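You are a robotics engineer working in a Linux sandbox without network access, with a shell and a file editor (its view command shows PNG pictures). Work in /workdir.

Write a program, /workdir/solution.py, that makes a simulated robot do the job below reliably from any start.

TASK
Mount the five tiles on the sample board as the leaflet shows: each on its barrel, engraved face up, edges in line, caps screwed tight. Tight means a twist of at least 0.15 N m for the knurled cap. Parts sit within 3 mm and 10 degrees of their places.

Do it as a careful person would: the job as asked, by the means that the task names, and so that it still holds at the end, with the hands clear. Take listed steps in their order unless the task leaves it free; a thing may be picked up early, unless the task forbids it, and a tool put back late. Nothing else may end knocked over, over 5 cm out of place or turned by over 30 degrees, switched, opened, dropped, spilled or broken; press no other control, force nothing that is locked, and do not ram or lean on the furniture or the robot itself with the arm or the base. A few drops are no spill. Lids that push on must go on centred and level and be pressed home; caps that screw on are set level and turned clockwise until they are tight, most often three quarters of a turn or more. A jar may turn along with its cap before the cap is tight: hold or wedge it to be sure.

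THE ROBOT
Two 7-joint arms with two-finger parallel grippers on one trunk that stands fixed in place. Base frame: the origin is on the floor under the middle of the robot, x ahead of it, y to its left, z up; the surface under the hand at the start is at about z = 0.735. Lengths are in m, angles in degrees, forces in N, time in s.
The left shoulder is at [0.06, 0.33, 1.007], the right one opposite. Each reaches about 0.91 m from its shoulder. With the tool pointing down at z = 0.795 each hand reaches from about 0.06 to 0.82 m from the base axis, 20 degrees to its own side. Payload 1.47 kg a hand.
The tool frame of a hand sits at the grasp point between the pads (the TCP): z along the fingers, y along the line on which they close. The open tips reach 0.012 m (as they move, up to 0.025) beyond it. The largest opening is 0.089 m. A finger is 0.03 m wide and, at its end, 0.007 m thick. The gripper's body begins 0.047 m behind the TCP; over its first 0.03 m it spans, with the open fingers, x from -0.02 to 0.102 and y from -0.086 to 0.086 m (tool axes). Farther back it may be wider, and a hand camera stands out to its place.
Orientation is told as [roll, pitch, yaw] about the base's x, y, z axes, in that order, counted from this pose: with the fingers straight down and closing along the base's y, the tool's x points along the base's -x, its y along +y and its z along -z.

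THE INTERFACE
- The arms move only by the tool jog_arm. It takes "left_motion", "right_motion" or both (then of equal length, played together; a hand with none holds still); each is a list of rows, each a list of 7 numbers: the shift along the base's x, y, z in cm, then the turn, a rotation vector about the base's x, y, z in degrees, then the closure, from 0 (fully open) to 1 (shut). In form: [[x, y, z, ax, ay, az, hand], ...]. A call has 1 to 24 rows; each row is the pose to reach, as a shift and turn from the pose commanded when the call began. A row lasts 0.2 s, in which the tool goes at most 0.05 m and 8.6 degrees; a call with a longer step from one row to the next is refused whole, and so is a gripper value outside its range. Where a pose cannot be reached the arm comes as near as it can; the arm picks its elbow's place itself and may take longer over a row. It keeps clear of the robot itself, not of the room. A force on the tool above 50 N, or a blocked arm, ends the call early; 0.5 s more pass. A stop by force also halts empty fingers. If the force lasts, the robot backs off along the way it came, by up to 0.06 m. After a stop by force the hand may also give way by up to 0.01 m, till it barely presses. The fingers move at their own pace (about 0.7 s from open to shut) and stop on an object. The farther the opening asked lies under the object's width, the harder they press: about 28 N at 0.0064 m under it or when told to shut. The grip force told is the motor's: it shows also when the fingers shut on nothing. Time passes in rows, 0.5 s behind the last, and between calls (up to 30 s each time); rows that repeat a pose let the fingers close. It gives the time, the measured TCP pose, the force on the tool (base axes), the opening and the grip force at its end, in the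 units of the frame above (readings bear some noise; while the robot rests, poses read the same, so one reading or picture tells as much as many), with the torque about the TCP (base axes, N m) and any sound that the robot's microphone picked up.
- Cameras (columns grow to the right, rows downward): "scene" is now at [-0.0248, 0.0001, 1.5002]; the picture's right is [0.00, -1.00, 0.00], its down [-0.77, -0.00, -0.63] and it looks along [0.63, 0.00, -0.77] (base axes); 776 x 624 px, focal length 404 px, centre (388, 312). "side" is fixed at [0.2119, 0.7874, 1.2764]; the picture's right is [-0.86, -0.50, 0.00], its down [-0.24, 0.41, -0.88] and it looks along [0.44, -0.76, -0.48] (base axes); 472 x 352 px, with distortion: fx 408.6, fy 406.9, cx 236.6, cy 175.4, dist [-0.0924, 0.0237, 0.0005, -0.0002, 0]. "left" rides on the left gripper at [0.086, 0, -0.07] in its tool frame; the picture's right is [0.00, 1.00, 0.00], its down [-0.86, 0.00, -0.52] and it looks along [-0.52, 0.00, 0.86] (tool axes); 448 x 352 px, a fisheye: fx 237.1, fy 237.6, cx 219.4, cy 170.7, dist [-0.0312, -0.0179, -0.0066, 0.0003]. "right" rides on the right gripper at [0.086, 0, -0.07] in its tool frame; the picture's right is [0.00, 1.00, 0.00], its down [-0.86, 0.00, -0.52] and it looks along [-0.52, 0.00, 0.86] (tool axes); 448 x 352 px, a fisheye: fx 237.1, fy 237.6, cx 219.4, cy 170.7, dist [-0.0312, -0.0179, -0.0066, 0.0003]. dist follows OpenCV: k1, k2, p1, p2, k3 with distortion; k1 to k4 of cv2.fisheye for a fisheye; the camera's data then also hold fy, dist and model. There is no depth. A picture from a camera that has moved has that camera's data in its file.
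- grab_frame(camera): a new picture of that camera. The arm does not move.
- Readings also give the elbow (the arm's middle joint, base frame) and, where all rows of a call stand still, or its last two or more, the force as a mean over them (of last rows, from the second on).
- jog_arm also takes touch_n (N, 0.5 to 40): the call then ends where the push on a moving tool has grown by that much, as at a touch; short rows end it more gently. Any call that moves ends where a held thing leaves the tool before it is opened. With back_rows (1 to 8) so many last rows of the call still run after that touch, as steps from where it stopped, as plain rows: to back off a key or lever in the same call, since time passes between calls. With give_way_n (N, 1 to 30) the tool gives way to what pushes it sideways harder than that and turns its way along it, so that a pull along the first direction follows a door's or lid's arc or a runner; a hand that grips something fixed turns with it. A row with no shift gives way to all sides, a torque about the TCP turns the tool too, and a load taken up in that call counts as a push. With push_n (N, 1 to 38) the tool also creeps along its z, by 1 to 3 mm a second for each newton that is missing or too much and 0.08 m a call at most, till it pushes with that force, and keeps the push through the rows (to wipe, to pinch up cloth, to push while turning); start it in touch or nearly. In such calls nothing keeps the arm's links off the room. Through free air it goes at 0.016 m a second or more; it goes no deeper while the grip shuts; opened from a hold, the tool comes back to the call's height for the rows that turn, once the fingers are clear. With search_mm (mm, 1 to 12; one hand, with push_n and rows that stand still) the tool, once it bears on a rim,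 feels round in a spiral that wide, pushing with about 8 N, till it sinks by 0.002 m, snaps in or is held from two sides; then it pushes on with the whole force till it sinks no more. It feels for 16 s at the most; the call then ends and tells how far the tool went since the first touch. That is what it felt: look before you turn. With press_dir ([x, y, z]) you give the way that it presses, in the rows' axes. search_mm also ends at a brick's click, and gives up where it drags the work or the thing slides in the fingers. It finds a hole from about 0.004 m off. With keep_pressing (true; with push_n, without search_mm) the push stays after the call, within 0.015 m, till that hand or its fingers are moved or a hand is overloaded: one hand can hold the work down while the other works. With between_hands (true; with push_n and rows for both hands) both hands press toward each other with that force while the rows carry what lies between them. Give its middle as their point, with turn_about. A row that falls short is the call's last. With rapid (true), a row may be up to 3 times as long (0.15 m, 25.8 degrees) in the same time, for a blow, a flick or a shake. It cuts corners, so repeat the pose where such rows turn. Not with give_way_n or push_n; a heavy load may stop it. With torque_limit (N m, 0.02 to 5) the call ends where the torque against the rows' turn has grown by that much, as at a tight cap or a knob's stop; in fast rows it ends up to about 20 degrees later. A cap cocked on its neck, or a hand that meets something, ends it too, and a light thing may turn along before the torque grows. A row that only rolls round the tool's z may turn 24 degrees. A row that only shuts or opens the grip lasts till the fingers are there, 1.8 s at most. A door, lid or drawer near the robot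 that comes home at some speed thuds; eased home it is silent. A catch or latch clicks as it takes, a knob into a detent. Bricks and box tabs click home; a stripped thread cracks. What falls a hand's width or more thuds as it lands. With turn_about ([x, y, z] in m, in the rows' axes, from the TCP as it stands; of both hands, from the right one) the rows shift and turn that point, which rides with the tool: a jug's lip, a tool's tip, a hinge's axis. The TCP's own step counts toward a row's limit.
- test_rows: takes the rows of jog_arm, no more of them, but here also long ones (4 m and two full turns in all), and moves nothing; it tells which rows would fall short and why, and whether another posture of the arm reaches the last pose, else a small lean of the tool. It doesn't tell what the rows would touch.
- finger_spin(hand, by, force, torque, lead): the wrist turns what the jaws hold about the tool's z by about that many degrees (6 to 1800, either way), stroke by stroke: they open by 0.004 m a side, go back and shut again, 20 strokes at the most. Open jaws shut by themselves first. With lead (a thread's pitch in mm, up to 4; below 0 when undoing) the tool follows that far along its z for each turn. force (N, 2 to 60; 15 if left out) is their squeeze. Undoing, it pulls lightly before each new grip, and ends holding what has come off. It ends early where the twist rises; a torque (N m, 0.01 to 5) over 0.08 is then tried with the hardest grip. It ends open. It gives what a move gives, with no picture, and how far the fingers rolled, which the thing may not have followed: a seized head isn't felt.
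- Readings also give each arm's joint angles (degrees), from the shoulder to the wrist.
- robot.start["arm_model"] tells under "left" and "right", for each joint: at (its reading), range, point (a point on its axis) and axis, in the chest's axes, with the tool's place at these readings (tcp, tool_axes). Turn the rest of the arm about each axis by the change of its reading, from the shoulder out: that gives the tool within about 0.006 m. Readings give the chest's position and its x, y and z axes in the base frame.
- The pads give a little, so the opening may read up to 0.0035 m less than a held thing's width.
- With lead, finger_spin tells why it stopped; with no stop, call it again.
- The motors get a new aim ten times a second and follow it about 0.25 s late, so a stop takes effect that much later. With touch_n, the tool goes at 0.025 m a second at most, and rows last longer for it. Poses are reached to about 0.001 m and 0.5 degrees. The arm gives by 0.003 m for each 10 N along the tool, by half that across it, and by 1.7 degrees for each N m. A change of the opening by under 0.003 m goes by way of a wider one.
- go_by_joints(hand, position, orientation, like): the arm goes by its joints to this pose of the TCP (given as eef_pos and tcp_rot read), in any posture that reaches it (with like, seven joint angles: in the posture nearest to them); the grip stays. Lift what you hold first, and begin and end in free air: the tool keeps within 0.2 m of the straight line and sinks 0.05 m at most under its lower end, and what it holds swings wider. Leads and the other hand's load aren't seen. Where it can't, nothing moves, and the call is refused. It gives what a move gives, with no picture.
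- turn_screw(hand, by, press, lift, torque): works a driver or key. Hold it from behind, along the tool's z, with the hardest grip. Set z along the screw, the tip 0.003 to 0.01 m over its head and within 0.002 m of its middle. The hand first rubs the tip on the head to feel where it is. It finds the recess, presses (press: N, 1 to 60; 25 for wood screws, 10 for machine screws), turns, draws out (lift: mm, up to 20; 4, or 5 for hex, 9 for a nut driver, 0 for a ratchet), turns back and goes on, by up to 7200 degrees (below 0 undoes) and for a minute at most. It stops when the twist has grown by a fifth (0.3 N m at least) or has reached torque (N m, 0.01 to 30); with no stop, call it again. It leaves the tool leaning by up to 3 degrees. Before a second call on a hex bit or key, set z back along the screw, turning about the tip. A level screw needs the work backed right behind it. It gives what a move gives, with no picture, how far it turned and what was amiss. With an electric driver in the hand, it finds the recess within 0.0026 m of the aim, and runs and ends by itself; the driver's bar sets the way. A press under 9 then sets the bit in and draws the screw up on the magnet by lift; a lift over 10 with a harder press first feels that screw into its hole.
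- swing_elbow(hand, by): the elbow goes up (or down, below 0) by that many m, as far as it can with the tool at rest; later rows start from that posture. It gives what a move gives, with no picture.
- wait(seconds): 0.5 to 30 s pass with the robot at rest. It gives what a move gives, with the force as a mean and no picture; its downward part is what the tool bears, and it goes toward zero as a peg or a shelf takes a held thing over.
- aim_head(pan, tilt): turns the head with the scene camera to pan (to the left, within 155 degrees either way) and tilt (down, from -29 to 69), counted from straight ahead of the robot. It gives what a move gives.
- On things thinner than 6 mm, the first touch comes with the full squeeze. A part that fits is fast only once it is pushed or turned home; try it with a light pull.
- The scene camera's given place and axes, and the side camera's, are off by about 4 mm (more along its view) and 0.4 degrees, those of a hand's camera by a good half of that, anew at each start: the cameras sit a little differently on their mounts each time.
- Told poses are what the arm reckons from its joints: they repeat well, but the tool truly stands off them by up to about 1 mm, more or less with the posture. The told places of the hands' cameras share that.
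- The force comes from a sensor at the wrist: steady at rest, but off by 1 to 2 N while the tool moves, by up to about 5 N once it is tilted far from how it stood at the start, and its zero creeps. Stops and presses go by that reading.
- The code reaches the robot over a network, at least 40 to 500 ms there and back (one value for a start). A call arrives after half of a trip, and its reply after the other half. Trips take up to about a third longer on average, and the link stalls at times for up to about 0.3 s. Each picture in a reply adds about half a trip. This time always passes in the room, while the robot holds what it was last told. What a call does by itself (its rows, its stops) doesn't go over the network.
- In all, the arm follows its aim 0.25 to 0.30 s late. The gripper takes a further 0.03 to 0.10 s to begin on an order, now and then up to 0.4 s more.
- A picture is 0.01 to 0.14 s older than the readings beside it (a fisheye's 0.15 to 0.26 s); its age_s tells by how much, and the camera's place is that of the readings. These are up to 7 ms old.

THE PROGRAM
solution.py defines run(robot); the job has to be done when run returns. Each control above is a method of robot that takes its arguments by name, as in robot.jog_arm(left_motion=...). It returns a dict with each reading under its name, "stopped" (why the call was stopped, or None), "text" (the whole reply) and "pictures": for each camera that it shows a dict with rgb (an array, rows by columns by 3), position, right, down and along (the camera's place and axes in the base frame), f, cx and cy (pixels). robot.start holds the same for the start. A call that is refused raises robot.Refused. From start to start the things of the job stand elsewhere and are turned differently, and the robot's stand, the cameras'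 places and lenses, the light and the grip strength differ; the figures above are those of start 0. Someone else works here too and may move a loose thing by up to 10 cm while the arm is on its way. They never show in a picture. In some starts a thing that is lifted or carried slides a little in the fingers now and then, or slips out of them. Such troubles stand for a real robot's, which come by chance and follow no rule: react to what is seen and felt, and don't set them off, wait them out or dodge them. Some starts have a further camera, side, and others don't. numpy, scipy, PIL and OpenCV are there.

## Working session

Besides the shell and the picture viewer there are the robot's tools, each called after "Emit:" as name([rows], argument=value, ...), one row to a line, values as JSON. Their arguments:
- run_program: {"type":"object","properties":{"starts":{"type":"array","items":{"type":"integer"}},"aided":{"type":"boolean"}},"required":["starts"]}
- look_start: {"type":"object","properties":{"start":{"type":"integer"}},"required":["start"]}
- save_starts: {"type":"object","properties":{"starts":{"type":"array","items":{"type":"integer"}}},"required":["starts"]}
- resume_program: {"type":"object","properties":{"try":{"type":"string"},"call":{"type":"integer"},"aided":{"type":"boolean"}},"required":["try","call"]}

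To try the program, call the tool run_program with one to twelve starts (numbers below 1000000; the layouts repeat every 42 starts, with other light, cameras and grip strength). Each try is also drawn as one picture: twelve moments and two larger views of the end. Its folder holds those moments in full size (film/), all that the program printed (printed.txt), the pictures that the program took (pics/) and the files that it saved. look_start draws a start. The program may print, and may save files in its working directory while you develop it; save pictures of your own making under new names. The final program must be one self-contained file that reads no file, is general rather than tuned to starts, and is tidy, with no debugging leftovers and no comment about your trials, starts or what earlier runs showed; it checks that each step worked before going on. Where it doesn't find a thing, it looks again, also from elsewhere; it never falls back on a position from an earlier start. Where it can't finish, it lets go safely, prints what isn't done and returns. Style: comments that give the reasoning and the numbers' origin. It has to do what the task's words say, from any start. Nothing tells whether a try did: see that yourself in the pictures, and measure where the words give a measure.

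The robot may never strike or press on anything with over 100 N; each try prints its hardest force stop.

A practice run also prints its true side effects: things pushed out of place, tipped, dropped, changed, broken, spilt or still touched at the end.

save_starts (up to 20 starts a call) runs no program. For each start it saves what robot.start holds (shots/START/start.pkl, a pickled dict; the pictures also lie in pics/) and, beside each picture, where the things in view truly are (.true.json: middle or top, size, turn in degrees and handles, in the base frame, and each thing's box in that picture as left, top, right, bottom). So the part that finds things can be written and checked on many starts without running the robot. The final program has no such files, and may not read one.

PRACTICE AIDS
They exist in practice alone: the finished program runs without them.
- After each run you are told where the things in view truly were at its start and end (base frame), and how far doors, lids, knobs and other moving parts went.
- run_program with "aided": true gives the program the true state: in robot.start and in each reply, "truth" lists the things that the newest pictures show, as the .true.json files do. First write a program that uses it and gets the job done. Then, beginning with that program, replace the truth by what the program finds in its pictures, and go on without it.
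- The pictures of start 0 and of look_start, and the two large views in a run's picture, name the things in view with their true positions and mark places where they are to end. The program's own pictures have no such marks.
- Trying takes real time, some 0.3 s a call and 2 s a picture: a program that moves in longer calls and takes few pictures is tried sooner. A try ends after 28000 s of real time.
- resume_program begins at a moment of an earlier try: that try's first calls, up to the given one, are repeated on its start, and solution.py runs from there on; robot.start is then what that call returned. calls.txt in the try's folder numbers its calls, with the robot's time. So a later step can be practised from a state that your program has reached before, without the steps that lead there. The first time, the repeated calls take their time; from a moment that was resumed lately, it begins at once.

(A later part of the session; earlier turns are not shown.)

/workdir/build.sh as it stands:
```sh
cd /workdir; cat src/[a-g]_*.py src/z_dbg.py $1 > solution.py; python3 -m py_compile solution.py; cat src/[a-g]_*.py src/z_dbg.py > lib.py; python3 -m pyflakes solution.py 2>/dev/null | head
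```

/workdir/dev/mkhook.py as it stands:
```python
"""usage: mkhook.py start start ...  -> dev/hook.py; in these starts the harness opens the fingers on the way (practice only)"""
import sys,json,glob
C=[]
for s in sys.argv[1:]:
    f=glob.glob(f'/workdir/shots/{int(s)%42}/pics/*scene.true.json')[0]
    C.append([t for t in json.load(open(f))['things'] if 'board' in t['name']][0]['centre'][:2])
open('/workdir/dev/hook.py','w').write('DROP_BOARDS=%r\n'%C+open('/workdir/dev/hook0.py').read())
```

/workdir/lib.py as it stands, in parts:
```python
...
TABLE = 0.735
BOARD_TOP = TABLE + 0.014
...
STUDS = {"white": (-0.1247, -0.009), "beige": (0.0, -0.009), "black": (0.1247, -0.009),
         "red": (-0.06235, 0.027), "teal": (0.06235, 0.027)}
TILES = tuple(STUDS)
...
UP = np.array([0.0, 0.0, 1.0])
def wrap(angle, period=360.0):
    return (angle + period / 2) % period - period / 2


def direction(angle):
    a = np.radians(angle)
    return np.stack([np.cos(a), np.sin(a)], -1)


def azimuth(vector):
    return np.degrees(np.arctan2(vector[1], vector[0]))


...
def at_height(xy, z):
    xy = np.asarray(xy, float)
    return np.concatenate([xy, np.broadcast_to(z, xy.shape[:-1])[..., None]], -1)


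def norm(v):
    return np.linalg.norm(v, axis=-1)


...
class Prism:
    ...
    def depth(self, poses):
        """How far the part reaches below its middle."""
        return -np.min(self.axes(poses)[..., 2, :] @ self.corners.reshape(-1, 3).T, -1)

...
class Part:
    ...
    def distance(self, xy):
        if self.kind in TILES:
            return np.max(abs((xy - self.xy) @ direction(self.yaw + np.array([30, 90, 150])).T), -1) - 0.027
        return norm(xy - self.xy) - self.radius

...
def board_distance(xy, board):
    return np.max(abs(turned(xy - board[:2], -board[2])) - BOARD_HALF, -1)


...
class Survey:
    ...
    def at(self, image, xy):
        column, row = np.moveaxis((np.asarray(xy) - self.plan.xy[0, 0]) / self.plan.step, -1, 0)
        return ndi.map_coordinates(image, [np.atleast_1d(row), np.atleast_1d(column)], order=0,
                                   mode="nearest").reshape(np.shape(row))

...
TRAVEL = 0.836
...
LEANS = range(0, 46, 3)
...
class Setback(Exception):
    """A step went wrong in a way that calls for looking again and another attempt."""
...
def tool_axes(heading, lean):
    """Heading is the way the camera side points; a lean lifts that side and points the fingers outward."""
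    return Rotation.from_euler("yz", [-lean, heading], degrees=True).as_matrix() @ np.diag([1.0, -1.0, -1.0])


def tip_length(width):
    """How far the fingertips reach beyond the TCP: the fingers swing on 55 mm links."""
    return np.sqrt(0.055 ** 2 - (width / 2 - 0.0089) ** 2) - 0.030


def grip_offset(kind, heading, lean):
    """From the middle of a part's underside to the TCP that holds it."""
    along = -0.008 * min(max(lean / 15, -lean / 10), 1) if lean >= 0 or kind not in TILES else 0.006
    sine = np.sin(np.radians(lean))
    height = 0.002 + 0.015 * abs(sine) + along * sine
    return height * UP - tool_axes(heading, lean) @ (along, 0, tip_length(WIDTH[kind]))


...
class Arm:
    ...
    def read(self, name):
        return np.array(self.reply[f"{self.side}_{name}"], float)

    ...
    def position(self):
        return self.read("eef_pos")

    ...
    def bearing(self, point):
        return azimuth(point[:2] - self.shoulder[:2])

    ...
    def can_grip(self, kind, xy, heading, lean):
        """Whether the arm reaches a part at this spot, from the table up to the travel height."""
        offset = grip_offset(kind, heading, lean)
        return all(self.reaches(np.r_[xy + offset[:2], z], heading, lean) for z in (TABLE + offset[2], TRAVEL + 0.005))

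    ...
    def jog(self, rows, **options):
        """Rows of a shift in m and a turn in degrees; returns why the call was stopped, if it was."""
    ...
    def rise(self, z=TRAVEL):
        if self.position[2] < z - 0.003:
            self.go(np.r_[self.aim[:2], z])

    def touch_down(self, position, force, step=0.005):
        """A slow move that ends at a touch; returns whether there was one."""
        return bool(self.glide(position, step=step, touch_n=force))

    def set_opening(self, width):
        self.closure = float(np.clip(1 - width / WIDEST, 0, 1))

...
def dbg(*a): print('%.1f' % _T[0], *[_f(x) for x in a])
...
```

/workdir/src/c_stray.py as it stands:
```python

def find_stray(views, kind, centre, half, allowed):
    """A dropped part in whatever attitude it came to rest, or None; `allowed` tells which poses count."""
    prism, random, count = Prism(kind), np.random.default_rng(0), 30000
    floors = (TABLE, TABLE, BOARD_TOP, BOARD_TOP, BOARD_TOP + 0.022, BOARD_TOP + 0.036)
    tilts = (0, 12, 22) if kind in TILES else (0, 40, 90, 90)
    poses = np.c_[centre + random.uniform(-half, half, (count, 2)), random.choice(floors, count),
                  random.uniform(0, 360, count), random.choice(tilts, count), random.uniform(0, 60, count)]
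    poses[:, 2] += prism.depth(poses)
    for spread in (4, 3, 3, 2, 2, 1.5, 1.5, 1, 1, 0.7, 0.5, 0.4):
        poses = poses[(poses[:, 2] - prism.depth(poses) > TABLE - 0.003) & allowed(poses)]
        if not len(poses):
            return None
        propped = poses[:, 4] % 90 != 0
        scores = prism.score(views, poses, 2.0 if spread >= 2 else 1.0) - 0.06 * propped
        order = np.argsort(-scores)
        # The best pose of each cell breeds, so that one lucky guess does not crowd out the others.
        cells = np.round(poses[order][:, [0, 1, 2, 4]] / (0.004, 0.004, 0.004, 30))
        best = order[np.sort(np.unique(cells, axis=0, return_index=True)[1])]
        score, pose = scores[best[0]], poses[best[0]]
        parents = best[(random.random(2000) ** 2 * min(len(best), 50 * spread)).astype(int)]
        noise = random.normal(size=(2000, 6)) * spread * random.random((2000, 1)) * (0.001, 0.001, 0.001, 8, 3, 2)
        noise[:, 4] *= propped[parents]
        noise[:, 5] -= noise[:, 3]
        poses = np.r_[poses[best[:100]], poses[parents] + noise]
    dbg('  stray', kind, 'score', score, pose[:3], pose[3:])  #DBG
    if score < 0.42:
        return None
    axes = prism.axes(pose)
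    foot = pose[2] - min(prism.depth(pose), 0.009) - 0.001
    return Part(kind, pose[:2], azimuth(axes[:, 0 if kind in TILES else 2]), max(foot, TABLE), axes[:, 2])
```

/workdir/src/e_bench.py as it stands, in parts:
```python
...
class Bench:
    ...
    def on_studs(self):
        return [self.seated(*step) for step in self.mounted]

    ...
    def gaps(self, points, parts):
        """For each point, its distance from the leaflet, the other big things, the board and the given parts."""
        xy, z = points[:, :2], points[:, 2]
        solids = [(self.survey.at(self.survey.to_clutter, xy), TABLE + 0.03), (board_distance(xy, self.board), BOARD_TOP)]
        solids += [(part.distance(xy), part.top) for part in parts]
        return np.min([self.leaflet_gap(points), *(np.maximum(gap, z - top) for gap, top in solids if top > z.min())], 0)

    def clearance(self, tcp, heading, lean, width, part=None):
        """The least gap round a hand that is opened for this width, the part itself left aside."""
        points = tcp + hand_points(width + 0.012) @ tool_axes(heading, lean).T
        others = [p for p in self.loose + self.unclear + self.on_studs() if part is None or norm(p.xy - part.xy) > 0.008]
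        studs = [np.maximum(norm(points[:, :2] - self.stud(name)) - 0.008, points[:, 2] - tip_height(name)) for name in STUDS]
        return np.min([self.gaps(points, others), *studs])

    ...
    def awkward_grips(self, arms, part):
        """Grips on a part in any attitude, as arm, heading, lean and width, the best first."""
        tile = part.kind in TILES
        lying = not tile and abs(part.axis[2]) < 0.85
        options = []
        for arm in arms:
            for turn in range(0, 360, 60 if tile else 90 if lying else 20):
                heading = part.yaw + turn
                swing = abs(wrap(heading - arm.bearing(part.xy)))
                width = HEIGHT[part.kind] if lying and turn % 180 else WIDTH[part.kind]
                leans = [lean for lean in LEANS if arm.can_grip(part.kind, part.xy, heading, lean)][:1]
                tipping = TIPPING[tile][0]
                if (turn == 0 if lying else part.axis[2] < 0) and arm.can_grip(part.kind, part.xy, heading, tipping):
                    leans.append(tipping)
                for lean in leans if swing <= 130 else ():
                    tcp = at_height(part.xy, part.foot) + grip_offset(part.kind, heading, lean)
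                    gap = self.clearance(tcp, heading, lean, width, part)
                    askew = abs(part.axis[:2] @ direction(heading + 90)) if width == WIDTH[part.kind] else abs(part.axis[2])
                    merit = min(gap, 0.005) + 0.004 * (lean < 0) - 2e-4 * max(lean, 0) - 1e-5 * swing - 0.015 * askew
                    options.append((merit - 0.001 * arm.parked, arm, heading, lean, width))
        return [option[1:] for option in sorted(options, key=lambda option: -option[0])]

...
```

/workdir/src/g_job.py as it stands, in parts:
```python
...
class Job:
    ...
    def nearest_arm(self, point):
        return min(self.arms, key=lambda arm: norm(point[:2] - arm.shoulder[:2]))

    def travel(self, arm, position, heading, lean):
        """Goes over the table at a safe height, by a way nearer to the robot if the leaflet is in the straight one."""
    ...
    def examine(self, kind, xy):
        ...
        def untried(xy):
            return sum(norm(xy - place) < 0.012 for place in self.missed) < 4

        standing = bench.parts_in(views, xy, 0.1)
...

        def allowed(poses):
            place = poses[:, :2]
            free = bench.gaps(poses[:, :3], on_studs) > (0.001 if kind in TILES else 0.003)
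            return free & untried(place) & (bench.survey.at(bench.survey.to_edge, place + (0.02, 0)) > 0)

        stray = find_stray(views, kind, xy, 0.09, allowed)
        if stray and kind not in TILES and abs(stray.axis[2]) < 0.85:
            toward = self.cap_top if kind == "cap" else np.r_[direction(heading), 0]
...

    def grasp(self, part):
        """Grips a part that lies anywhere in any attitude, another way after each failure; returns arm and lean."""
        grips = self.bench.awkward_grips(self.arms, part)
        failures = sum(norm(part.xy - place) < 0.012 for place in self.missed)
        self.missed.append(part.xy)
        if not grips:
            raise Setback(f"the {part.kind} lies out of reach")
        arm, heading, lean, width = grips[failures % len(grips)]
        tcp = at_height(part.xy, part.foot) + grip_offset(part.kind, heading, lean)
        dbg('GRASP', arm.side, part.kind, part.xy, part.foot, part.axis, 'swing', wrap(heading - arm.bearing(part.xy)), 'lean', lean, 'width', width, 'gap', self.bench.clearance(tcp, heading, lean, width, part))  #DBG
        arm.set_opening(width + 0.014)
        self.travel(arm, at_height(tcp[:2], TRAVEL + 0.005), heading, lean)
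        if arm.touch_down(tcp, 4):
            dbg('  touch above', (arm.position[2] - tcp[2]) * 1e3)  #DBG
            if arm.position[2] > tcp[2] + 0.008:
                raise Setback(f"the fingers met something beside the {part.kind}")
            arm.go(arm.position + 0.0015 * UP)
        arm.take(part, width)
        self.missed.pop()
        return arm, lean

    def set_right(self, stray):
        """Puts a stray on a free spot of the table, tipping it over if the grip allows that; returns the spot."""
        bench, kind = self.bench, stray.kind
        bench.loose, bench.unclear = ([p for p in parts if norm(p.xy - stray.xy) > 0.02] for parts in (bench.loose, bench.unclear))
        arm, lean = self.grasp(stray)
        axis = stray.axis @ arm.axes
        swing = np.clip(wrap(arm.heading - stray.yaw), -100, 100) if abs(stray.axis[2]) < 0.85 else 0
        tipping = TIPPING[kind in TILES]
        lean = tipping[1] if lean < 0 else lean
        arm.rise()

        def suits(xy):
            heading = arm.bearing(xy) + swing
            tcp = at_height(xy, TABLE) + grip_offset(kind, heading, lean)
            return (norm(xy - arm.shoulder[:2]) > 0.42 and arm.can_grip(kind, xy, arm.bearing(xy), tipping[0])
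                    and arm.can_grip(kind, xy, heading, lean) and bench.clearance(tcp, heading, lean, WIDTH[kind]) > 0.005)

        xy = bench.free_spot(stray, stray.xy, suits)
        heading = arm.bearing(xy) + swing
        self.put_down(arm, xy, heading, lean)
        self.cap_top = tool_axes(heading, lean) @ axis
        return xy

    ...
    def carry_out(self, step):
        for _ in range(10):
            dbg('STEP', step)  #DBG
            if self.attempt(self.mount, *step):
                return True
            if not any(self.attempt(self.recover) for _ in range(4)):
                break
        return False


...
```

```bash
cd /workdir; python3 - <<'E'
import re
def sub(f,a,b,n=1):
    s=open(f).read(); assert s.count(a)==n,(f,a,s.count(a)); open(f,'w').write(s.replace(a,b))
sub('src/c_stray.py','''        poses = poses[(poses[:, 2] - prism.depth(poses) > TABLE - 0.003) & allowed(poses)]
''','''        underside = poses[:, 2] - prism.depth(poses)
        borne = np.where(poses[:, 4] % 90 == 0, bears(poses[:, :2], underside), underside > TABLE - 0.003)
        poses = poses[borne & allowed(poses[:, :3])]
''')
sub('src/c_stray.py','''def find_stray(views, kind, centre, half, allowed):''','''def find_stray(views, kind, centre, half, allowed, bears):''')
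sub('src/c_stray.py','''    if score < 0.42:''','''    if score < (0.42 if kind == "cap" else 0.46):''')
sub('src/e_bench.py','''    def clearance(self''','''    def bears(self, xy, z):
        """For each point, whether the table, the board or a mounted part has its top face there."""
        off_board = board_distance(xy, self.board)
        faces = [(-off_board, TABLE), (off_board, BOARD_TOP)] + [(p.distance(xy), p.top) for p in self.on_studs()]
        return np.any([(outside < 0.005) & (abs(z - top) < 0.003) for outside, top in faces], 0)

    def clearance(self''')
sub('src/e_bench.py','''as arm, heading, lean and width, the best first."""''','''as gap, arm, heading, lean and width, the best first."""''')
sub('src/e_bench.py','''options.append((merit - 0.001 * arm.parked, arm, heading, lean, width))''','''options.append((merit - 0.001 * arm.parked, gap, arm, heading, lean, width))''')
sub('src/g_job.py','''        def allowed(poses):
            place = poses[:, :2]
            free = bench.gaps(poses[:, :3], on_studs) > (0.001 if kind in TILES else 0.003)
            return free & untried(place) & (bench.survey.at(bench.survey.to_edge, place + (0.02, 0)) > 0)

        stray = find_stray(views, kind, xy, 0.09, allowed)
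''','''        def allowed(middles):
            place = middles[:, :2]
            others = [p for p in bench.loose if p.kind in TILES and p.kind != kind]
            free = bench.gaps(middles, on_studs + others) > (0.001 if kind in TILES else 0.003)
            return free & untried(place) & (bench.survey.at(bench.survey.to_edge, place + (0.02, 0)) > 0)

        stray = find_stray(views, kind, xy, 0.09, allowed, bench.bears)
''')
sub('src/g_job.py','''            return sum(norm(xy - place) < 0.012 for place in self.missed) < 4
''','''            return self.failures(xy) < 5
''')
sub('src/g_job.py','''    def grasp(self, part):
        """Grips a part that lies anywhere in any attitude, another way after each failure; returns arm and lean."""
        grips = self.bench.awkward_grips(self.arms, part)
        failures = sum(norm(part.xy - place) < 0.012 for place in self.missed)
        self.missed.append(part.xy)
        if not grips:
            raise Setback(f"the {part.kind} lies out of reach")
        arm, heading, lean, width = grips[failures % len(grips)]
        tcp = at_height(part.xy, part.foot) + grip_offset(part.kind, heading, lean)
        dbg('GRASP', arm.side, part.kind, part.xy, part.foot, part.axis, 'swing', wrap(heading - arm.bearing(part.xy)), 'lean', lean, 'width', width, 'gap', self.bench.clearance(tcp, heading, lean, width, part))  #DBG
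''','''    def failures(self, xy):
        return sum(norm(xy - place) < 0.012 for place in self.missed)

    def drag_out(self, part):
        """Slides a part out from between the mounted ones, with the shut fingertips pressed lightly on it."""
        bench, arm = self.bench, self.nearest_arm(part.xy)
        self.missed.append(part.xy)
        across = direction(bench.board[2] + 90)
        stud = min(map(bench.stud, STUDS), key=lambda xy: norm(xy - part.xy))
        way = across * np.copysign(0.05, (part.xy - stud) @ across)
        heading = arm.bearing(part.xy) + wrap(azimuth(across) - arm.bearing(part.xy), 180)
        lean = next((lean for lean in LEANS if arm.can_grip(part.kind, part.xy + way / 2, heading, lean)), None)
        if lean is None:
            raise Setback(f"the {part.kind} lies out of reach")
        tips = at_height(part.xy + 0.15 * way, part.foot)
        tcp = tips - tool_axes(heading, lean) @ (-0.015 * (lean > 0), 0, tip_length(0))
        arm.set_opening(0)
        self.travel(arm, at_height(tcp[:2], TRAVEL + 0.005), heading, lean)
        touched = arm.touch_down(tcp + 0.002 * UP, 2.5, step=0.004)
        dbg('DRAG', part.kind, part.xy, part.foot, part.axis, 'way', way, 'touched', touched, (arm.position[2] - tcp[2]) * 1e3)  #DBG
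        if touched:
            arm.jog([[*(t * way), 0, 0, 0, 0] for t in np.linspace(0.1, 1, 10)], push_n=3, press_dir=[0, 0, -1])
            dbg('  dragged', (arm.position - tcp) * 1e3, arm.read('wrist_force'))  #DBG
        arm.rise()
        return part.xy + way / 2

    def grasp(self, part):
        """Grips a part that lies anywhere in any attitude, another way after each failure; returns arm and lean."""
        grips, failures = self.bench.awkward_grips(self.arms, part), self.failures(part.xy)
        self.missed.append(part.xy)
        if not grips:
            raise Setback(f"the {part.kind} lies out of reach")
        gap, arm, heading, lean, width = grips[failures % len(grips)]
        tcp = at_height(part.xy, part.foot) + grip_offset(part.kind, heading, lean)
        dbg('GRASP', arm.side, part.kind, part.xy, part.foot, part.axis, 'swing', wrap(heading - arm.bearing(part.xy)), 'lean', lean, 'width', width, 'gap', gap)  #DBG
''')
sub('src/g_job.py','''        arm, lean = self.grasp(stray)
        axis =''','''        hemmed_in = all(gap <= 0 for gap, *_ in bench.awkward_grips(self.arms, stray))
        if board_distance(stray.xy, bench.board) < 0 and (self.failures(stray.xy) + hemmed_in) % 2:
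            return self.drag_out(stray)
        arm, lean = self.grasp(stray)
        axis =''')
sub('src/g_job.py','''        for _ in range(10):
            dbg('STEP', step)''','''        for _ in range(15):
            dbg('STEP', step)''')
E
python3 dev/mkhook.py 129 131 133 137; sh build.sh dev/hook.py
```

```text
(no output)
```

Emit:
run_program(starts=[86,88,92,93,106,112,94,101,129,131,133,137], aided=true)

```text
start 86: the program ran to its end; ended at 1166 s after 676 calls; force stops 0; side effects: none; picture: runs/022_start86/film.png
truly, at the start (base frame, m): grey sample board middle [0.647, 0.161, 0.763], turned -85.0 degrees; short barrel middle [0.459, 0.63, 0.742], turned 156.0 degrees; white tile middle [0.478, 0.119, 0.739], turned -9.0 degrees; tall barrel middle [0.68, 0.551, 0.749], turned -18.0 degrees; red tile middle [0.467, 0.281, 0.739], turned -119.0 degrees; short barrel middle [0.413, 0.018, 0.742], turned 65.0 degrees; beige tile middle [0.54, -0.122, 0.739], turned 118.0 degrees; tall barrel middle [0.463, -0.332, 0.749], turned 175.0 degrees; teal tile middle [0.485, 0.402, 0.739], turned -134.0 degrees; short barrel middle [0.511, 0.015, 0.742], turned -179.0 degrees; black tile middle [0.666, -0.237, 0.739], turned 55.0 degrees; knurled cap middle [0.373, 0.217, 0.742], turned -57.0 degrees; knurled cap middle [0.47, 0.484, 0.742], turned -97.0 degrees; knurled cap middle [0.393, 0.115, 0.742], turned 73.0 degrees; knurled cap middle [0.452, -0.225, 0.742], turned -156.0 degrees; knurled cap middle [0.491, -0.389, 0.742], turned 76.0 degrees
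truly, at the end (base frame, m): grey sample board middle [0.645, 0.161, 0.763], turned -86.0 degrees; short barrel middle [0.646, 0.036, 0.756], turned 124.0 degrees; white tile middle [0.627, 0.284, 0.767], turned -26.0 degrees; tall barrel middle [0.667, 0.225, 0.763], turned -33.0 degrees; red tile middle [0.667, 0.225, 0.781], turned -146.0 degrees; short barrel middle [0.636, 0.16, 0.756], turned 110.0 degrees; beige tile middle [0.636, 0.16, 0.767], turned 155.0 degrees; tall barrel middle [0.677, 0.101, 0.763], turned -109.0 degrees; teal tile middle [0.677, 0.101, 0.781], turned -146.0 degrees; short barrel middle [0.627, 0.284, 0.756], turned -139.0 degrees; black tile middle [0.646, 0.036, 0.767], turned 94.0 degrees; knurled cap middle [0.667, 0.225, 0.792], turned -61.0 degrees; knurled cap middle [0.627, 0.284, 0.778], turned -137.0 degrees; knurled cap middle [0.636, 0.16, 0.778], turned 83.0 degrees; knurled cap middle [0.645, 0.037, 0.778], turned -124.0 degrees; knurled cap middle [0.677, 0.101, 0.792], turned 121.0 degrees

start 88: the program ran to its end; ended at 1690 s after 1036 calls; force stops 0; side effects: none; picture: runs/022_start88/film.png
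truly, at the start (base frame, m): grey sample board middle [0.631, 0.012, 0.763], turned 177.0 degrees; short barrel middle [0.65, 0.348, 0.742], turned -101.0 degrees; white tile middle [0.645, 0.436, 0.739], turned 60.0 degrees; tall barrel middle [0.765, 0.191, 0.749], turned -132.0 degrees; red tile middle [0.536, 0.358, 0.739], turned -124.0 degrees; short barrel middle [0.531, -0.362, 0.742], turned 127.0 degrees; beige tile middle [0.658, -0.198, 0.739], turned 93.0 degrees; tall barrel middle [0.807, -0.29, 0.749], turned -34.0 degrees; teal tile middle [0.636, 0.208, 0.739], turned -102.0 degrees; short barrel middle [0.631, -0.264, 0.742], turned -177.0 degrees; black tile middle [0.869, -0.386, 0.739], turned -120.0 degrees; knurled cap middle [0.795, 0.267, 0.742], turned -94.0 degrees; knurled cap middle [0.69, 0.574, 0.742], turned -155.0 degrees; knurled cap middle [0.575, -0.202, 0.742], turned 53.0 degrees; knurled cap middle [0.582, -0.456, 0.742], turned -74.0 degrees; knurled cap middle [0.75, -0.249, 0.742], turned 1.0 degrees
truly, at the end (base frame, m): grey sample board middle [0.63, 0.012, 0.763], turned 176.0 degrees; short barrel middle [0.631, 0.021, 0.756], turned 163.0 degrees; white tile middle [0.755, 0.012, 0.767], turned -3.0 degrees; tall barrel middle [0.567, -0.012, 0.763], turned 160.0 degrees; red tile middle [0.691, -0.019, 0.781], turned -64.0 degrees; short barrel middle [0.507, 0.028, 0.756], turned -142.0 degrees; beige tile middle [0.631, 0.021, 0.767], turned 116.0 degrees; tall barrel middle [0.691, -0.019, 0.763], turned 45.0 degrees; teal tile middle [0.567, -0.012, 0.781], turned -125.0 degrees; short barrel middle [0.755, 0.012, 0.756], turned 173.0 degrees; black tile middle [0.507, 0.028, 0.767], turned -63.0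 degrees; knurled cap middle [0.755, 0.013, 0.778], turned -71.0 degrees; knurled cap middle [0.567, -0.011, 0.792], turned 80.0 degrees; knurled cap middle [0.631, 0.021, 0.778], turned 105.0 degrees; knurled cap middle [0.69, -0.019, 0.792], turned -14.0 degrees; knurled cap middle [0.507, 0.029, 0.778], turned 55.0 degrees

start 92: the program ran to its end; ended at 1349 s after 934 calls; force stops 0; side effects: none; picture: runs/022_start92/film.png
truly, at the start (base frame, m): grey sample board middle [0.674, 0.119, 0.763], turned 92.0 degrees; short barrel middle [0.809, 0.537, 0.742], turned 41.0 degrees; white tile middle [0.591, 0.498, 0.739], turned -178.0 degrees; tall barrel middle [0.585, 0.367, 0.749], turned -134.0 degrees; red tile middle [0.753, 0.461, 0.739], turned -173.0 degrees; short barrel middle [0.618, -0.331, 0.742], turned -3.0 degrees; beige tile middle [0.63, -0.185, 0.739], turned 16.0 degrees; tall barrel middle [0.786, 0.061, 0.749], turned -48.0 degrees; teal tile middle [0.502, 0.414, 0.739], turned 44.0 degrees; short barrel middle [0.657, -0.267, 0.742], turned 158.0 degrees; black tile middle [0.758, -0.272, 0.739], turned 164.0 degrees; knurled cap middle [0.478, 0.543, 0.742], turned 43.0 degrees; knurled cap middle [0.643, 0.654, 0.742], turned 90.0 degrees; knurled cap middle [0.808, -0.14, 0.742], turned -16.0 degrees; knurled cap middle [0.525, 0.131, 0.742], turned 59.0 degrees; knurled cap middle [0.485, -0.073, 0.742], turned -174.0 degrees
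truly, at the end (base frame, m): grey sample board middle [0.669, 0.119, 0.763], turned 92.0 degrees; short barrel middle [0.678, 0.12, 0.756], turned 28.0 degrees; white tile middle [0.682, -0.005, 0.767], turned 152.0 degrees; tall barrel middle [0.64, 0.18, 0.763], turned -130.0 degrees; red tile middle [0.644, 0.056, 0.781], turned 153.0 degrees; short barrel middle [0.674, 0.244, 0.756], turned 64.0 degrees; beige tile middle [0.678, 0.119, 0.767], turned 32.0 degrees; tall barrel middle [0.644, 0.057, 0.763], turned -25.0 degrees; teal tile middle [0.64, 0.18, 0.781], turned 32.0 degrees; short barrel middle [0.683, -0.005, 0.756], turned 154.0 degrees; black tile middle [0.674, 0.244, 0.767], turned -148.0 degrees; knurled cap middle [0.674, 0.243, 0.778], turned -6.0 degrees; knurled cap middle [0.644, 0.056, 0.792], turned 40.0 degrees; knurled cap middle [0.64, 0.18, 0.792], turned 24.0 degrees; knurled cap middle [0.682, -0.004, 0.778], turned 61.0 degrees; knurled cap middle [0.678, 0.12, 0.778], turned -152.0 degrees

start 93: the program ran to its end; ended at 1445 s after 1006 calls; force stops 0; side effects: none; picture: runs/022_start93/film.png
truly, at the start (base frame, m): grey sample board middle [0.62, 0.053, 0.763], turned -8.0 degrees; short barrel middle [0.592, 0.444, 0.742], turned -86.0 degrees; white tile middle [0.602, 0.206, 0.739], turned -17.0 degrees; tall barrel middle [0.561, 0.516, 0.749], turned -152.0 degrees; red tile middle [0.655, 0.329, 0.739], turned -144.0 degrees; short barrel middle [0.626, -0.078, 0.742], turned -133.0 degrees; beige tile middle [0.682, -0.438, 0.739], turned 115.0 degrees; tall barrel middle [0.642, -0.156, 0.749], turned 23.0 degrees; teal tile middle [0.48, 0.246, 0.739], turned 44.0 degrees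; short barrel middle [0.536, -0.245, 0.742], turned -2.0 degrees; black tile middle [0.775, -0.086, 0.739], turned 7.0 degrees; knurled cap middle [0.527, 0.401, 0.742], turned 77.0 degrees; knurled cap middle [0.649, 0.543, 0.742], turned -155.0 degrees; knurled cap middle [0.559, -0.304, 0.742], turned 117.0 degrees; knurled cap middle [0.756, -0.192, 0.742], turned -31.0 degrees; knurled cap middle [0.842, -0.179, 0.742], turned 112.0 degrees
truly, at the end (base frame, m): grey sample board middle [0.617, 0.053, 0.763], turned -8.0 degrees; short barrel middle [0.616, 0.043, 0.756], turned 160.0 degrees; white tile middle [0.494, 0.06, 0.767], turned -68.0 degrees; tall barrel middle [0.559, 0.088, 0.763], turned 90.0 degrees; red tile middle [0.56, 0.088, 0.781], turned 172.0 degrees; short barrel middle [0.493, 0.06, 0.756], turned 164.0 degrees; beige tile middle [0.616, 0.044, 0.767], turned 173.0 degrees; tall barrel middle [0.682, 0.071, 0.763], turned -30.0 degrees; teal tile middle [0.682, 0.07, 0.781], turned -7.0 degrees; short barrel middle [0.739, 0.027, 0.756], turned -20.0 degrees; black tile middle [0.739, 0.027, 0.767], turned -8.0 degrees; knurled cap middle [0.493, 0.061, 0.778], turned 133.0 degrees; knurled cap middle [0.616, 0.044, 0.778], turned -110.0 degrees; knurled cap middle [0.683, 0.071, 0.792], turned -127.0 degrees; knurled cap middle [0.739, 0.027, 0.778], turned 24.0 degrees; knurled cap middle [0.56, 0.088, 0.792], turned 162.0 degrees

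start 106: the program ran to its end; ended at 1164 s after 836 calls; force stops 0; side effects: none; picture: runs/022_start106/film.png
truly, at the start (base frame, m): grey sample board middle [0.608, 0.203, 0.763], turned -90.0 degrees; short barrel middle [0.684, 0.609, 0.742], turned 69.0 degrees; white tile middle [0.735, 0.27, 0.739], turned 120.0 degrees; tall barrel middle [0.451, 0.34, 0.749], turned -144.0 degrees; red tile middle [0.466, 0.505, 0.739], turned -60.0 degrees; short barrel middle [0.439, -0.211, 0.742], turned -141.0 degrees; beige tile middle [0.734, 0.042, 0.739], turned -165.0 degrees; tall barrel middle [0.53, -0.178, 0.749], turned -140.0 degrees; teal tile middle [0.684, 0.52, 0.739], turned 174.0 degrees; short barrel middle [0.55, -0.017, 0.742], turned -111.0 degrees; black tile middle [0.531, -0.089, 0.739], turned -164.0 degrees; knurled cap middle [0.384, 0.459, 0.742], turned -56.0 degrees; knurled cap middle [0.654, 0.446, 0.742], turned 80.0 degrees; knurled cap middle [0.717, -0.086, 0.742], turned -70.0 degrees; knurled cap middle [0.457, 0.233, 0.742], turned 169.0 degrees; knurled cap middle [0.472, 0.061, 0.742], turned -115.0 degrees
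truly, at the end (base frame, m): grey sample board middle [0.606, 0.202, 0.763], turned -90.0 degrees; short barrel middle [0.596, 0.326, 0.756], turned 45.0 degrees; white tile middle [0.595, 0.326, 0.767], turned 150.0 degrees; tall barrel middle [0.632, 0.264, 0.763], turned -145.0 degrees; red tile middle [0.632, 0.263, 0.781], turned -90.0 degrees; short barrel middle [0.598, 0.078, 0.756], turned -85.0 degrees; beige tile middle [0.597, 0.201, 0.767], turned -150.0 degrees; tall barrel middle [0.633, 0.14, 0.763], turned -92.0 degrees; teal tile middle [0.633, 0.14, 0.781], turned 149.0 degrees; short barrel middle [0.596, 0.201, 0.756], turned -75.0 degrees; black tile middle [0.597, 0.077, 0.767], turned -149.0 degrees; knurled cap middle [0.384, 0.459, 0.742], turned -56.0 degrees; knurled cap middle [0.596, 0.325, 0.778], turned 43.0 degrees; knurled cap middle [0.632, 0.264, 0.792], turned -60.0 degrees; knurled cap middle [0.597, 0.201, 0.778], turned 157.0 degrees; knurled cap middle [0.597, 0.077, 0.778], turned -107.0 degrees

start 112: the program ran to its end; ended at 1532 s after 801 calls; force stops 0; side effects: none; picture: runs/022_start112/film.png
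truly, at the start (base frame, m): grey sample board middle [0.647, 0.063, 0.763], turned -6.0 degrees; short barrel middle [0.519, 0.522, 0.742], turned 122.0 degrees; white tile middle [0.788, 0.223, 0.739], turned 45.0 degrees; tall barrel middle [0.621, 0.233, 0.749], turned 49.0 degrees; red tile middle [0.762, 0.398, 0.739], turned 62.0 degrees; short barrel middle [0.7, -0.216, 0.742], turned -148.0 degrees; beige tile middle [0.702, -0.316, 0.739], turned 154.0 degrees; tall barrel middle [0.467, -0.231, 0.749], turned -33.0 degrees; teal tile middle [0.691, 0.205, 0.739], turned 80.0 degrees; short barrel middle [0.81, -0.135, 0.742], turned -74.0 degrees; black tile middle [0.613, -0.194, 0.739], turned 53.0 degrees; knurled cap middle [0.588, 0.487, 0.742], turned -149.0 degrees; knurled cap middle [0.632, 0.421, 0.742], turned 75.0 degrees; knurled cap middle [0.771, -0.417, 0.742], turned -67.0 degrees; knurled cap middle [0.512, -0.069, 0.742], turned 59.0 degrees; knurled cap middle [0.619, -0.11, 0.742], turned -23.0 degrees
truly, at the end (base frame, m): grey sample board middle [0.644, 0.065, 0.763], turned -6.0 degrees; short barrel middle [0.52, 0.069, 0.756], turned 5.0 degrees; white tile middle [0.52, 0.069, 0.767], turned -6.0 degrees; tall barrel middle [0.586, 0.098, 0.763], turned -38.0 degrees; red tile middle [0.586, 0.098, 0.781], turned -6.0 degrees; short barrel middle [0.643, 0.056, 0.756], turned -76.0 degrees; beige tile middle [0.643, 0.056, 0.767], turned -126.0 degrees; tall barrel middle [0.709, 0.085, 0.763], turned -75.0 degrees; teal tile middle [0.708, 0.085, 0.781], turned 53.0 degrees; short barrel middle [0.767, 0.043, 0.756], turned -90.0 degrees; black tile middle [0.766, 0.043, 0.767], turned 114.0 degrees; knurled cap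 middle [0.767, 0.043, 0.778], turned -161.0 degrees; knurled cap middle [0.643, 0.056, 0.778], turned 131.0 degrees; knurled cap middle [0.586, 0.098, 0.792], turned -1.0 degrees; knurled cap middle [0.52, 0.069, 0.778], turned 161.0 degrees; knurled cap middle [0.709, 0.085, 0.792], turned 71.0 degrees

start 94: the program ran to its end; ended at 1387 s after 890 calls; force stops 0; side effects: none; picture: runs/022_start94/film.png
truly, at the start (base frame, m): grey sample board middle [0.721, 0.171, 0.763], turned -93.0 degrees; short barrel middle [0.568, 0.365, 0.742], turned -41.0 degrees; white tile middle [0.657, 0.528, 0.739], turned -120.0 degrees; tall barrel middle [0.559, 0.042, 0.749], turned -158.0 degrees; red tile middle [0.737, 0.427, 0.739], turned 146.0 degrees; short barrel middle [0.506, -0.131, 0.742], turned 128.0 degrees; beige tile middle [0.718, -0.105, 0.739], turned 91.0 degrees; tall barrel middle [0.577, -0.155, 0.749], turned 12.0 degrees; teal tile middle [0.556, 0.241, 0.739], turned -153.0 degrees; short barrel middle [0.68, -0.329, 0.742], turned 49.0 degrees; black tile middle [0.746, -0.247, 0.739], turned 129.0 degrees; knurled cap middle [0.597, 0.317, 0.742], turned -17.0 degrees; knurled cap middle [0.678, 0.605, 0.742], turned 86.0 degrees; knurled cap middle [0.787, -0.134, 0.742], turned -95.0 degrees; knurled cap middle [0.587, 0.141, 0.742], turned -99.0 degrees; knurled cap middle [0.569, -0.221, 0.742], turned -128.0 degrees
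truly, at the end (base frame, m): grey sample board middle [0.72, 0.174, 0.763], turned -94.0 degrees; short barrel middle [0.718, 0.298, 0.756], turned -48.0 degrees; white tile middle [0.718, 0.298, 0.767], turned -153.0 degrees; tall barrel middle [0.751, 0.233, 0.763], turned -132.0 degrees; red tile middle [0.75, 0.234, 0.781], turned 87.0 degrees; short barrel middle [0.711, 0.174, 0.756], turned 170.0 degrees; beige tile middle [0.711, 0.174, 0.767], turned 87.0 degrees; tall barrel middle [0.743, 0.11, 0.763], turned 51.0 degrees; teal tile middle [0.743, 0.11, 0.781], turned -154.0 degrees; short barrel middle [0.704, 0.05, 0.756], turned 104.0 degrees; black tile middle [0.704, 0.05, 0.767], turned 146.0 degrees; knurled cap middle [0.719, 0.298, 0.778], turned -179.0 degrees; knurled cap middle [0.703, 0.05, 0.778], turned 37.0 degrees; knurled cap middle [0.743, 0.11, 0.792], turned -78.0 degrees; knurled cap middle [0.711, 0.174, 0.778], turned -106.0 degrees; knurled cap middle [0.751, 0.234, 0.792], turned -104.0 degrees

start 101: the program ran to its end; ended at 1085 s after 718 calls; force stops 0; side effects: none; picture: runs/022_start101/film.png
truly, at the start (base frame, m): grey sample board middle [0.503, 0.252, 0.763], turned 90.0 degrees; short barrel middle [0.648, 0.291, 0.742], turned 91.0 degrees; white tile middle [0.504, 0.483, 0.739], turned -139.0 degrees; tall barrel middle [0.603, 0.412, 0.749], turned 70.0 degrees; red tile middle [0.816, 0.434, 0.739], turned -75.0 degrees; short barrel middle [0.559, -0.157, 0.742], turned 110.0 degrees; beige tile middle [0.649, -0.144, 0.739], turned -51.0 degrees; tall barrel middle [0.708, 0.212, 0.749], turned -62.0 degrees; teal tile middle [0.484, 0.652, 0.739], turned -110.0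 degrees; short barrel middle [0.503, -0.06, 0.742], turned 95.0 degrees; black tile middle [0.668, 0.001, 0.739], turned 154.0 degrees; knurled cap middle [0.636, 0.467, 0.742], turned 70.0 degrees; knurled cap middle [0.5, 0.573, 0.742], turned -140.0 degrees; knurled cap middle [0.579, -0.056, 0.742], turned 60.0 degrees; knurled cap middle [0.645, 0.093, 0.742], turned 179.0 degrees; knurled cap middle [0.476, -0.272, 0.742], turned 69.0 degrees
truly, at the end (base frame, m): grey sample board middle [0.501, 0.254, 0.763], turned 90.0 degrees; short barrel middle [0.51, 0.254, 0.756], turned 95.0 degrees; white tile middle [0.509, 0.13, 0.767], turned 149.0 degrees; tall barrel middle [0.474, 0.316, 0.763], turned 59.0 degrees; red tile middle [0.474, 0.193, 0.781], turned -91.0 degrees; short barrel middle [0.51, 0.378, 0.756], turned 154.0 degrees; beige tile middle [0.51, 0.254, 0.767], turned -31.0 degrees; tall barrel middle [0.474, 0.193, 0.763], turned -84.0 degrees; teal tile middle [0.474, 0.316, 0.781], turned -150.0 degrees; short barrel middle [0.509, 0.13, 0.756], turned 136.0 degrees; black tile middle [0.51, 0.378, 0.767], turned -90.0 degrees; knurled cap middle [0.51, 0.254, 0.778], turned 35.0 degrees; knurled cap middle [0.51, 0.378, 0.778], turned 168.0 degrees; knurled cap middle [0.474, 0.192, 0.792], turned 77.0 degrees; knurled cap middle [0.509, 0.13, 0.778], turned 8.0 degrees; knurled cap middle [0.474, 0.316, 0.792], turned 112.0 degrees

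start 129: the program ran to its end; ended at 746 s after 454 calls; force stops 0; side effects: none; picture: runs/022_start129/film.png
truly, at the start (base frame, m): grey sample board middle [0.507, 0.095, 0.763], turned -86.0 degrees; short barrel middle [0.473, 0.364, 0.742], turned -70.0 degrees; white tile middle [0.438, 0.537, 0.739], turned 5.0 degrees; tall barrel middle [0.486, 0.458, 0.749], turned 137.0 degrees; red tile middle [0.66, 0.413, 0.739], turned 122.0 degrees; short barrel middle [0.367, -0.146, 0.742], turned 85.0 degrees; beige tile middle [0.526, -0.401, 0.739], turned -140.0 degrees; tall barrel middle [0.387, 0.019, 0.749], turned 80.0 degrees; teal tile middle [0.351, 0.122, 0.739], turned -81.0 degrees; short barrel middle [0.32, -0.154, 0.742], turned 164.0 degrees; black tile middle [0.538, -0.234, 0.739], turned 173.0 degrees; knurled cap middle [0.351, 0.194, 0.742], turned 178.0 degrees; knurled cap middle [0.479, 0.317, 0.742], turned 163.0 degrees; knurled cap middle [0.456, -0.323, 0.742], turned -95.0 degrees; knurled cap middle [0.407, -0.339, 0.742], turned 16.0 degrees; knurled cap middle [0.504, -0.17, 0.742], turned 21.0 degrees
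truly, at the end (base frame, m): grey sample board middle [0.507, 0.095, 0.763], turned -86.0 degrees; short barrel middle [0.498, 0.095, 0.756], turned -55.0 degrees; white tile middle [0.438, 0.537, 0.739], turned 5.0 degrees; tall barrel middle [0.486, 0.458, 0.749], turned 137.0 degrees; red tile middle [0.66, 0.413, 0.739], turned 122.0 degrees; short barrel middle [0.488, 0.218, 0.756], turned 116.0 degrees; beige tile middle [0.526, -0.401, 0.739], turned -140.0 degrees; tall barrel middle [0.387, 0.02, 0.749], turned 80.0 degrees; teal tile middle [0.351, 0.122, 0.739], turned -81.0 degrees; short barrel middle [0.415, 0.016, 0.747], turned -143.0 degrees; black tile middle [0.538, -0.234, 0.739], turned 173.0 degrees; knurled cap middle [0.351, 0.194, 0.742], turned 178.0 degrees; knurled cap middle [0.479, 0.317, 0.742], turned 163.0 degrees; knurled cap middle [0.456, -0.323, 0.742], turned -95.0 degrees; knurled cap middle [0.407, -0.339, 0.742], turned 16.0 degrees; knurled cap middle [0.504, -0.17, 0.742], turned 21.0 degrees

start 131: the program ran to its end; ended at 847 s after 554 calls; force stops 0; side effects: none; picture: runs/022_start131/film.png
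truly, at the start (base frame, m): grey sample board middle [0.589, 0.154, 0.763], turned -85.0 degrees; short barrel middle [0.552, 0.374, 0.742], turned 17.0 degrees; white tile middle [0.734, 0.173, 0.739], turned 95.0 degrees; tall barrel middle [0.47, 0.459, 0.749], turned 23.0 degrees; red tile middle [0.779, 0.428, 0.739], turned 134.0 degrees; short barrel middle [0.447, 0.059, 0.742], turned 66.0 degrees; beige tile middle [0.524, -0.288, 0.739], turned -104.0 degrees; tall barrel middle [0.71, -0.04, 0.749], turned 37.0 degrees; teal tile middle [0.621, 0.463, 0.739], turned 101.0 degrees; short barrel middle [0.601, -0.205, 0.742], turned -129.0 degrees; black tile middle [0.48, -0.095, 0.739], turned 39.0 degrees; knurled cap middle [0.621, 0.621, 0.742], turned 63.0 degrees; knurled cap middle [0.717, 0.249, 0.742], turned 13.0 degrees; knurled cap middle [0.783, 0.11, 0.742], turned -178.0 degrees; knurled cap middle [0.758, -0.17, 0.742], turned 90.0 degrees; knurled cap middle [0.698, -0.163, 0.742], turned 123.0 degrees
truly, at the end (base frame, m): grey sample board middle [0.587, 0.154, 0.763], turned -86.0 degrees; short barrel middle [0.568, 0.277, 0.756], turned 18.0 degrees; white tile middle [0.734, 0.173, 0.739], turned 95.0 degrees; tall barrel middle [0.609, 0.217, 0.763], turned 10.0 degrees; red tile middle [0.525, 0.425, 0.739], turned 132.0 degrees; short barrel middle [0.577, 0.152, 0.756], turned 106.0 degrees; beige tile middle [0.524, -0.288, 0.739], turned -104.0 degrees; tall barrel middle [0.618, 0.093, 0.763], turned 26.0 degrees; teal tile middle [0.629, 0.47, 0.739], turned 74.0 degrees; short barrel middle [0.587, 0.029, 0.756], turned -123.0 degrees; black tile middle [0.48, -0.095, 0.739], turned 39.0 degrees; knurled cap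 middle [0.621, 0.621, 0.742], turned 63.0 degrees; knurled cap middle [0.717, 0.249, 0.742], turned 13.0 degrees; knurled cap middle [0.783, 0.11, 0.742], turned -178.0 degrees; knurled cap middle [0.758, -0.17, 0.742], turned 90.0 degrees; knurled cap middle [0.698, -0.163, 0.742], turned 123.0 degrees

start 133: the program ran to its end; ended at 464 s after 286 calls; force stops 0; side effects: none; picture: runs/022_start133/film.png
truly, at the start (base frame, m): grey sample board middle [0.546, 0.108, 0.763], turned -90.0 degrees; short barrel middle [0.725, 0.273, 0.742], turned 144.0 degrees; white tile middle [0.506, 0.436, 0.739], turned -166.0 degrees; tall barrel middle [0.772, 0.429, 0.749], turned -1.0 degrees; red tile middle [0.597, 0.438, 0.739], turned -76.0 degrees; short barrel middle [0.489, -0.375, 0.742], turned -87.0 degrees; beige tile middle [0.692, 0.006, 0.739], turned 125.0 degrees; tall barrel middle [0.681, -0.251, 0.749], turned 112.0 degrees; teal tile middle [0.686, 0.486, 0.739], turned -165.0 degrees; short barrel middle [0.519, -0.266, 0.742], turned 134.0 degrees; black tile middle [0.517, -0.196, 0.739], turned 88.0 degrees; knurled cap middle [0.438, 0.337, 0.742], turned -161.0 degrees; knurled cap middle [0.421, 0.107, 0.742], turned -176.0 degrees; knurled cap middle [0.373, -0.364, 0.742], turned 6.0 degrees; knurled cap middle [0.61, -0.379, 0.742], turned 70.0 degrees; knurled cap middle [0.367, -0.103, 0.742], turned -179.0 degrees
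truly, at the end (base frame, m): grey sample board middle [0.546, 0.108, 0.763], turned -90.0 degrees; short barrel middle [0.537, 0.233, 0.756], turned -158.0 degrees; white tile middle [0.506, 0.436, 0.739], turned -166.0 degrees; tall barrel middle [0.657, 0.551, 0.747], turned -23.0 degrees; red tile middle [0.597, 0.438, 0.739], turned -76.0 degrees; short barrel middle [0.538, -0.016, 0.756], turned -79.0 degrees; beige tile middle [0.692, 0.006, 0.739], turned 125.0 degrees; tall barrel middle [0.573, 0.171, 0.763], turned -163.0 degrees; teal tile middle [0.686, 0.486, 0.739], turned -165.0 degrees; short barrel middle [0.537, 0.108, 0.756], turned 165.0 degrees; black tile middle [0.517, -0.196, 0.739], turned 88.0 degrees; knurled cap middle [0.438, 0.337, 0.742], turned -161.0 degrees; knurled cap middle [0.421, 0.107, 0.742], turned -176.0 degrees; knurled cap middle [0.373, -0.364, 0.742], turned 6.0 degrees; knurled cap middle [0.61, -0.379, 0.742], turned 70.0 degrees; knurled cap middle [0.367, -0.103, 0.742], turned -179.0 degrees

start 137: the program ran to its end; ended at 1513 s after 893 calls; force stops 0; side effects: none; picture: runs/022_start137/film.png
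truly, at the start (base frame, m): grey sample board middle [0.541, 0.135, 0.763], turned -86.0 degrees; short barrel middle [0.529, 0.356, 0.742], turned 6.0 degrees; white tile middle [0.558, 0.469, 0.739], turned 75.0 degrees; tall barrel middle [0.811, 0.397, 0.749], turned -92.0 degrees; red tile middle [0.415, 0.431, 0.739], turned 17.0 degrees; short barrel middle [0.617, -0.156, 0.742], turned -89.0 degrees; beige tile middle [0.686, -0.077, 0.739], turned -18.0 degrees; tall barrel middle [0.377, -0.014, 0.749], turned -100.0 degrees; teal tile middle [0.461, 0.575, 0.739], turned -27.0 degrees; short barrel middle [0.465, -0.194, 0.742], turned -104.0 degrees; black tile middle [0.477, -0.123, 0.739], turned -109.0 degrees; knurled cap middle [0.368, 0.303, 0.742], turned 140.0 degrees; knurled cap middle [0.591, 0.58, 0.742], turned -33.0 degrees; knurled cap middle [0.4, 0.206, 0.742], turned -135.0 degrees; knurled cap middle [0.456, -0.381, 0.742], turned -120.0 degrees; knurled cap middle [0.389, 0.037, 0.742], turned -86.0 degrees
truly, at the end (base frame, m): grey sample board middle [0.54, 0.134, 0.763], turned -85.0 degrees; short barrel middle [0.521, 0.257, 0.756], turned 17.0 degrees; white tile middle [0.521, 0.256, 0.767], turned -25.0 degrees; tall barrel middle [0.572, 0.074, 0.763], turned -93.0 degrees; red tile middle [0.562, 0.198, 0.781], turned -25.0 degrees; short barrel middle [0.541, 0.009, 0.756], turned -100.0 degrees; beige tile middle [0.531, 0.133, 0.767], turned -85.0 degrees; tall barrel middle [0.562, 0.198, 0.763], turned -79.0 degrees; teal tile middle [0.571, 0.074, 0.781], turned 35.0 degrees; short barrel middle [0.531, 0.133, 0.756], turned -46.0 degrees; black tile middle [0.541, 0.009, 0.767], turned -85.0 degrees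; knurled cap middle [0.405, 0.14, 0.742], turned 106.0 degrees; knurled cap middle [0.591, 0.58, 0.742], turned -33.0 degrees; knurled cap middle [0.521, 0.257, 0.782], turned -131.0 degrees; knurled cap middle [0.456, -0.381, 0.742], turned -120.0 degrees; knurled cap middle [0.531, 0.133, 0.782], turned 139.0 degrees
```

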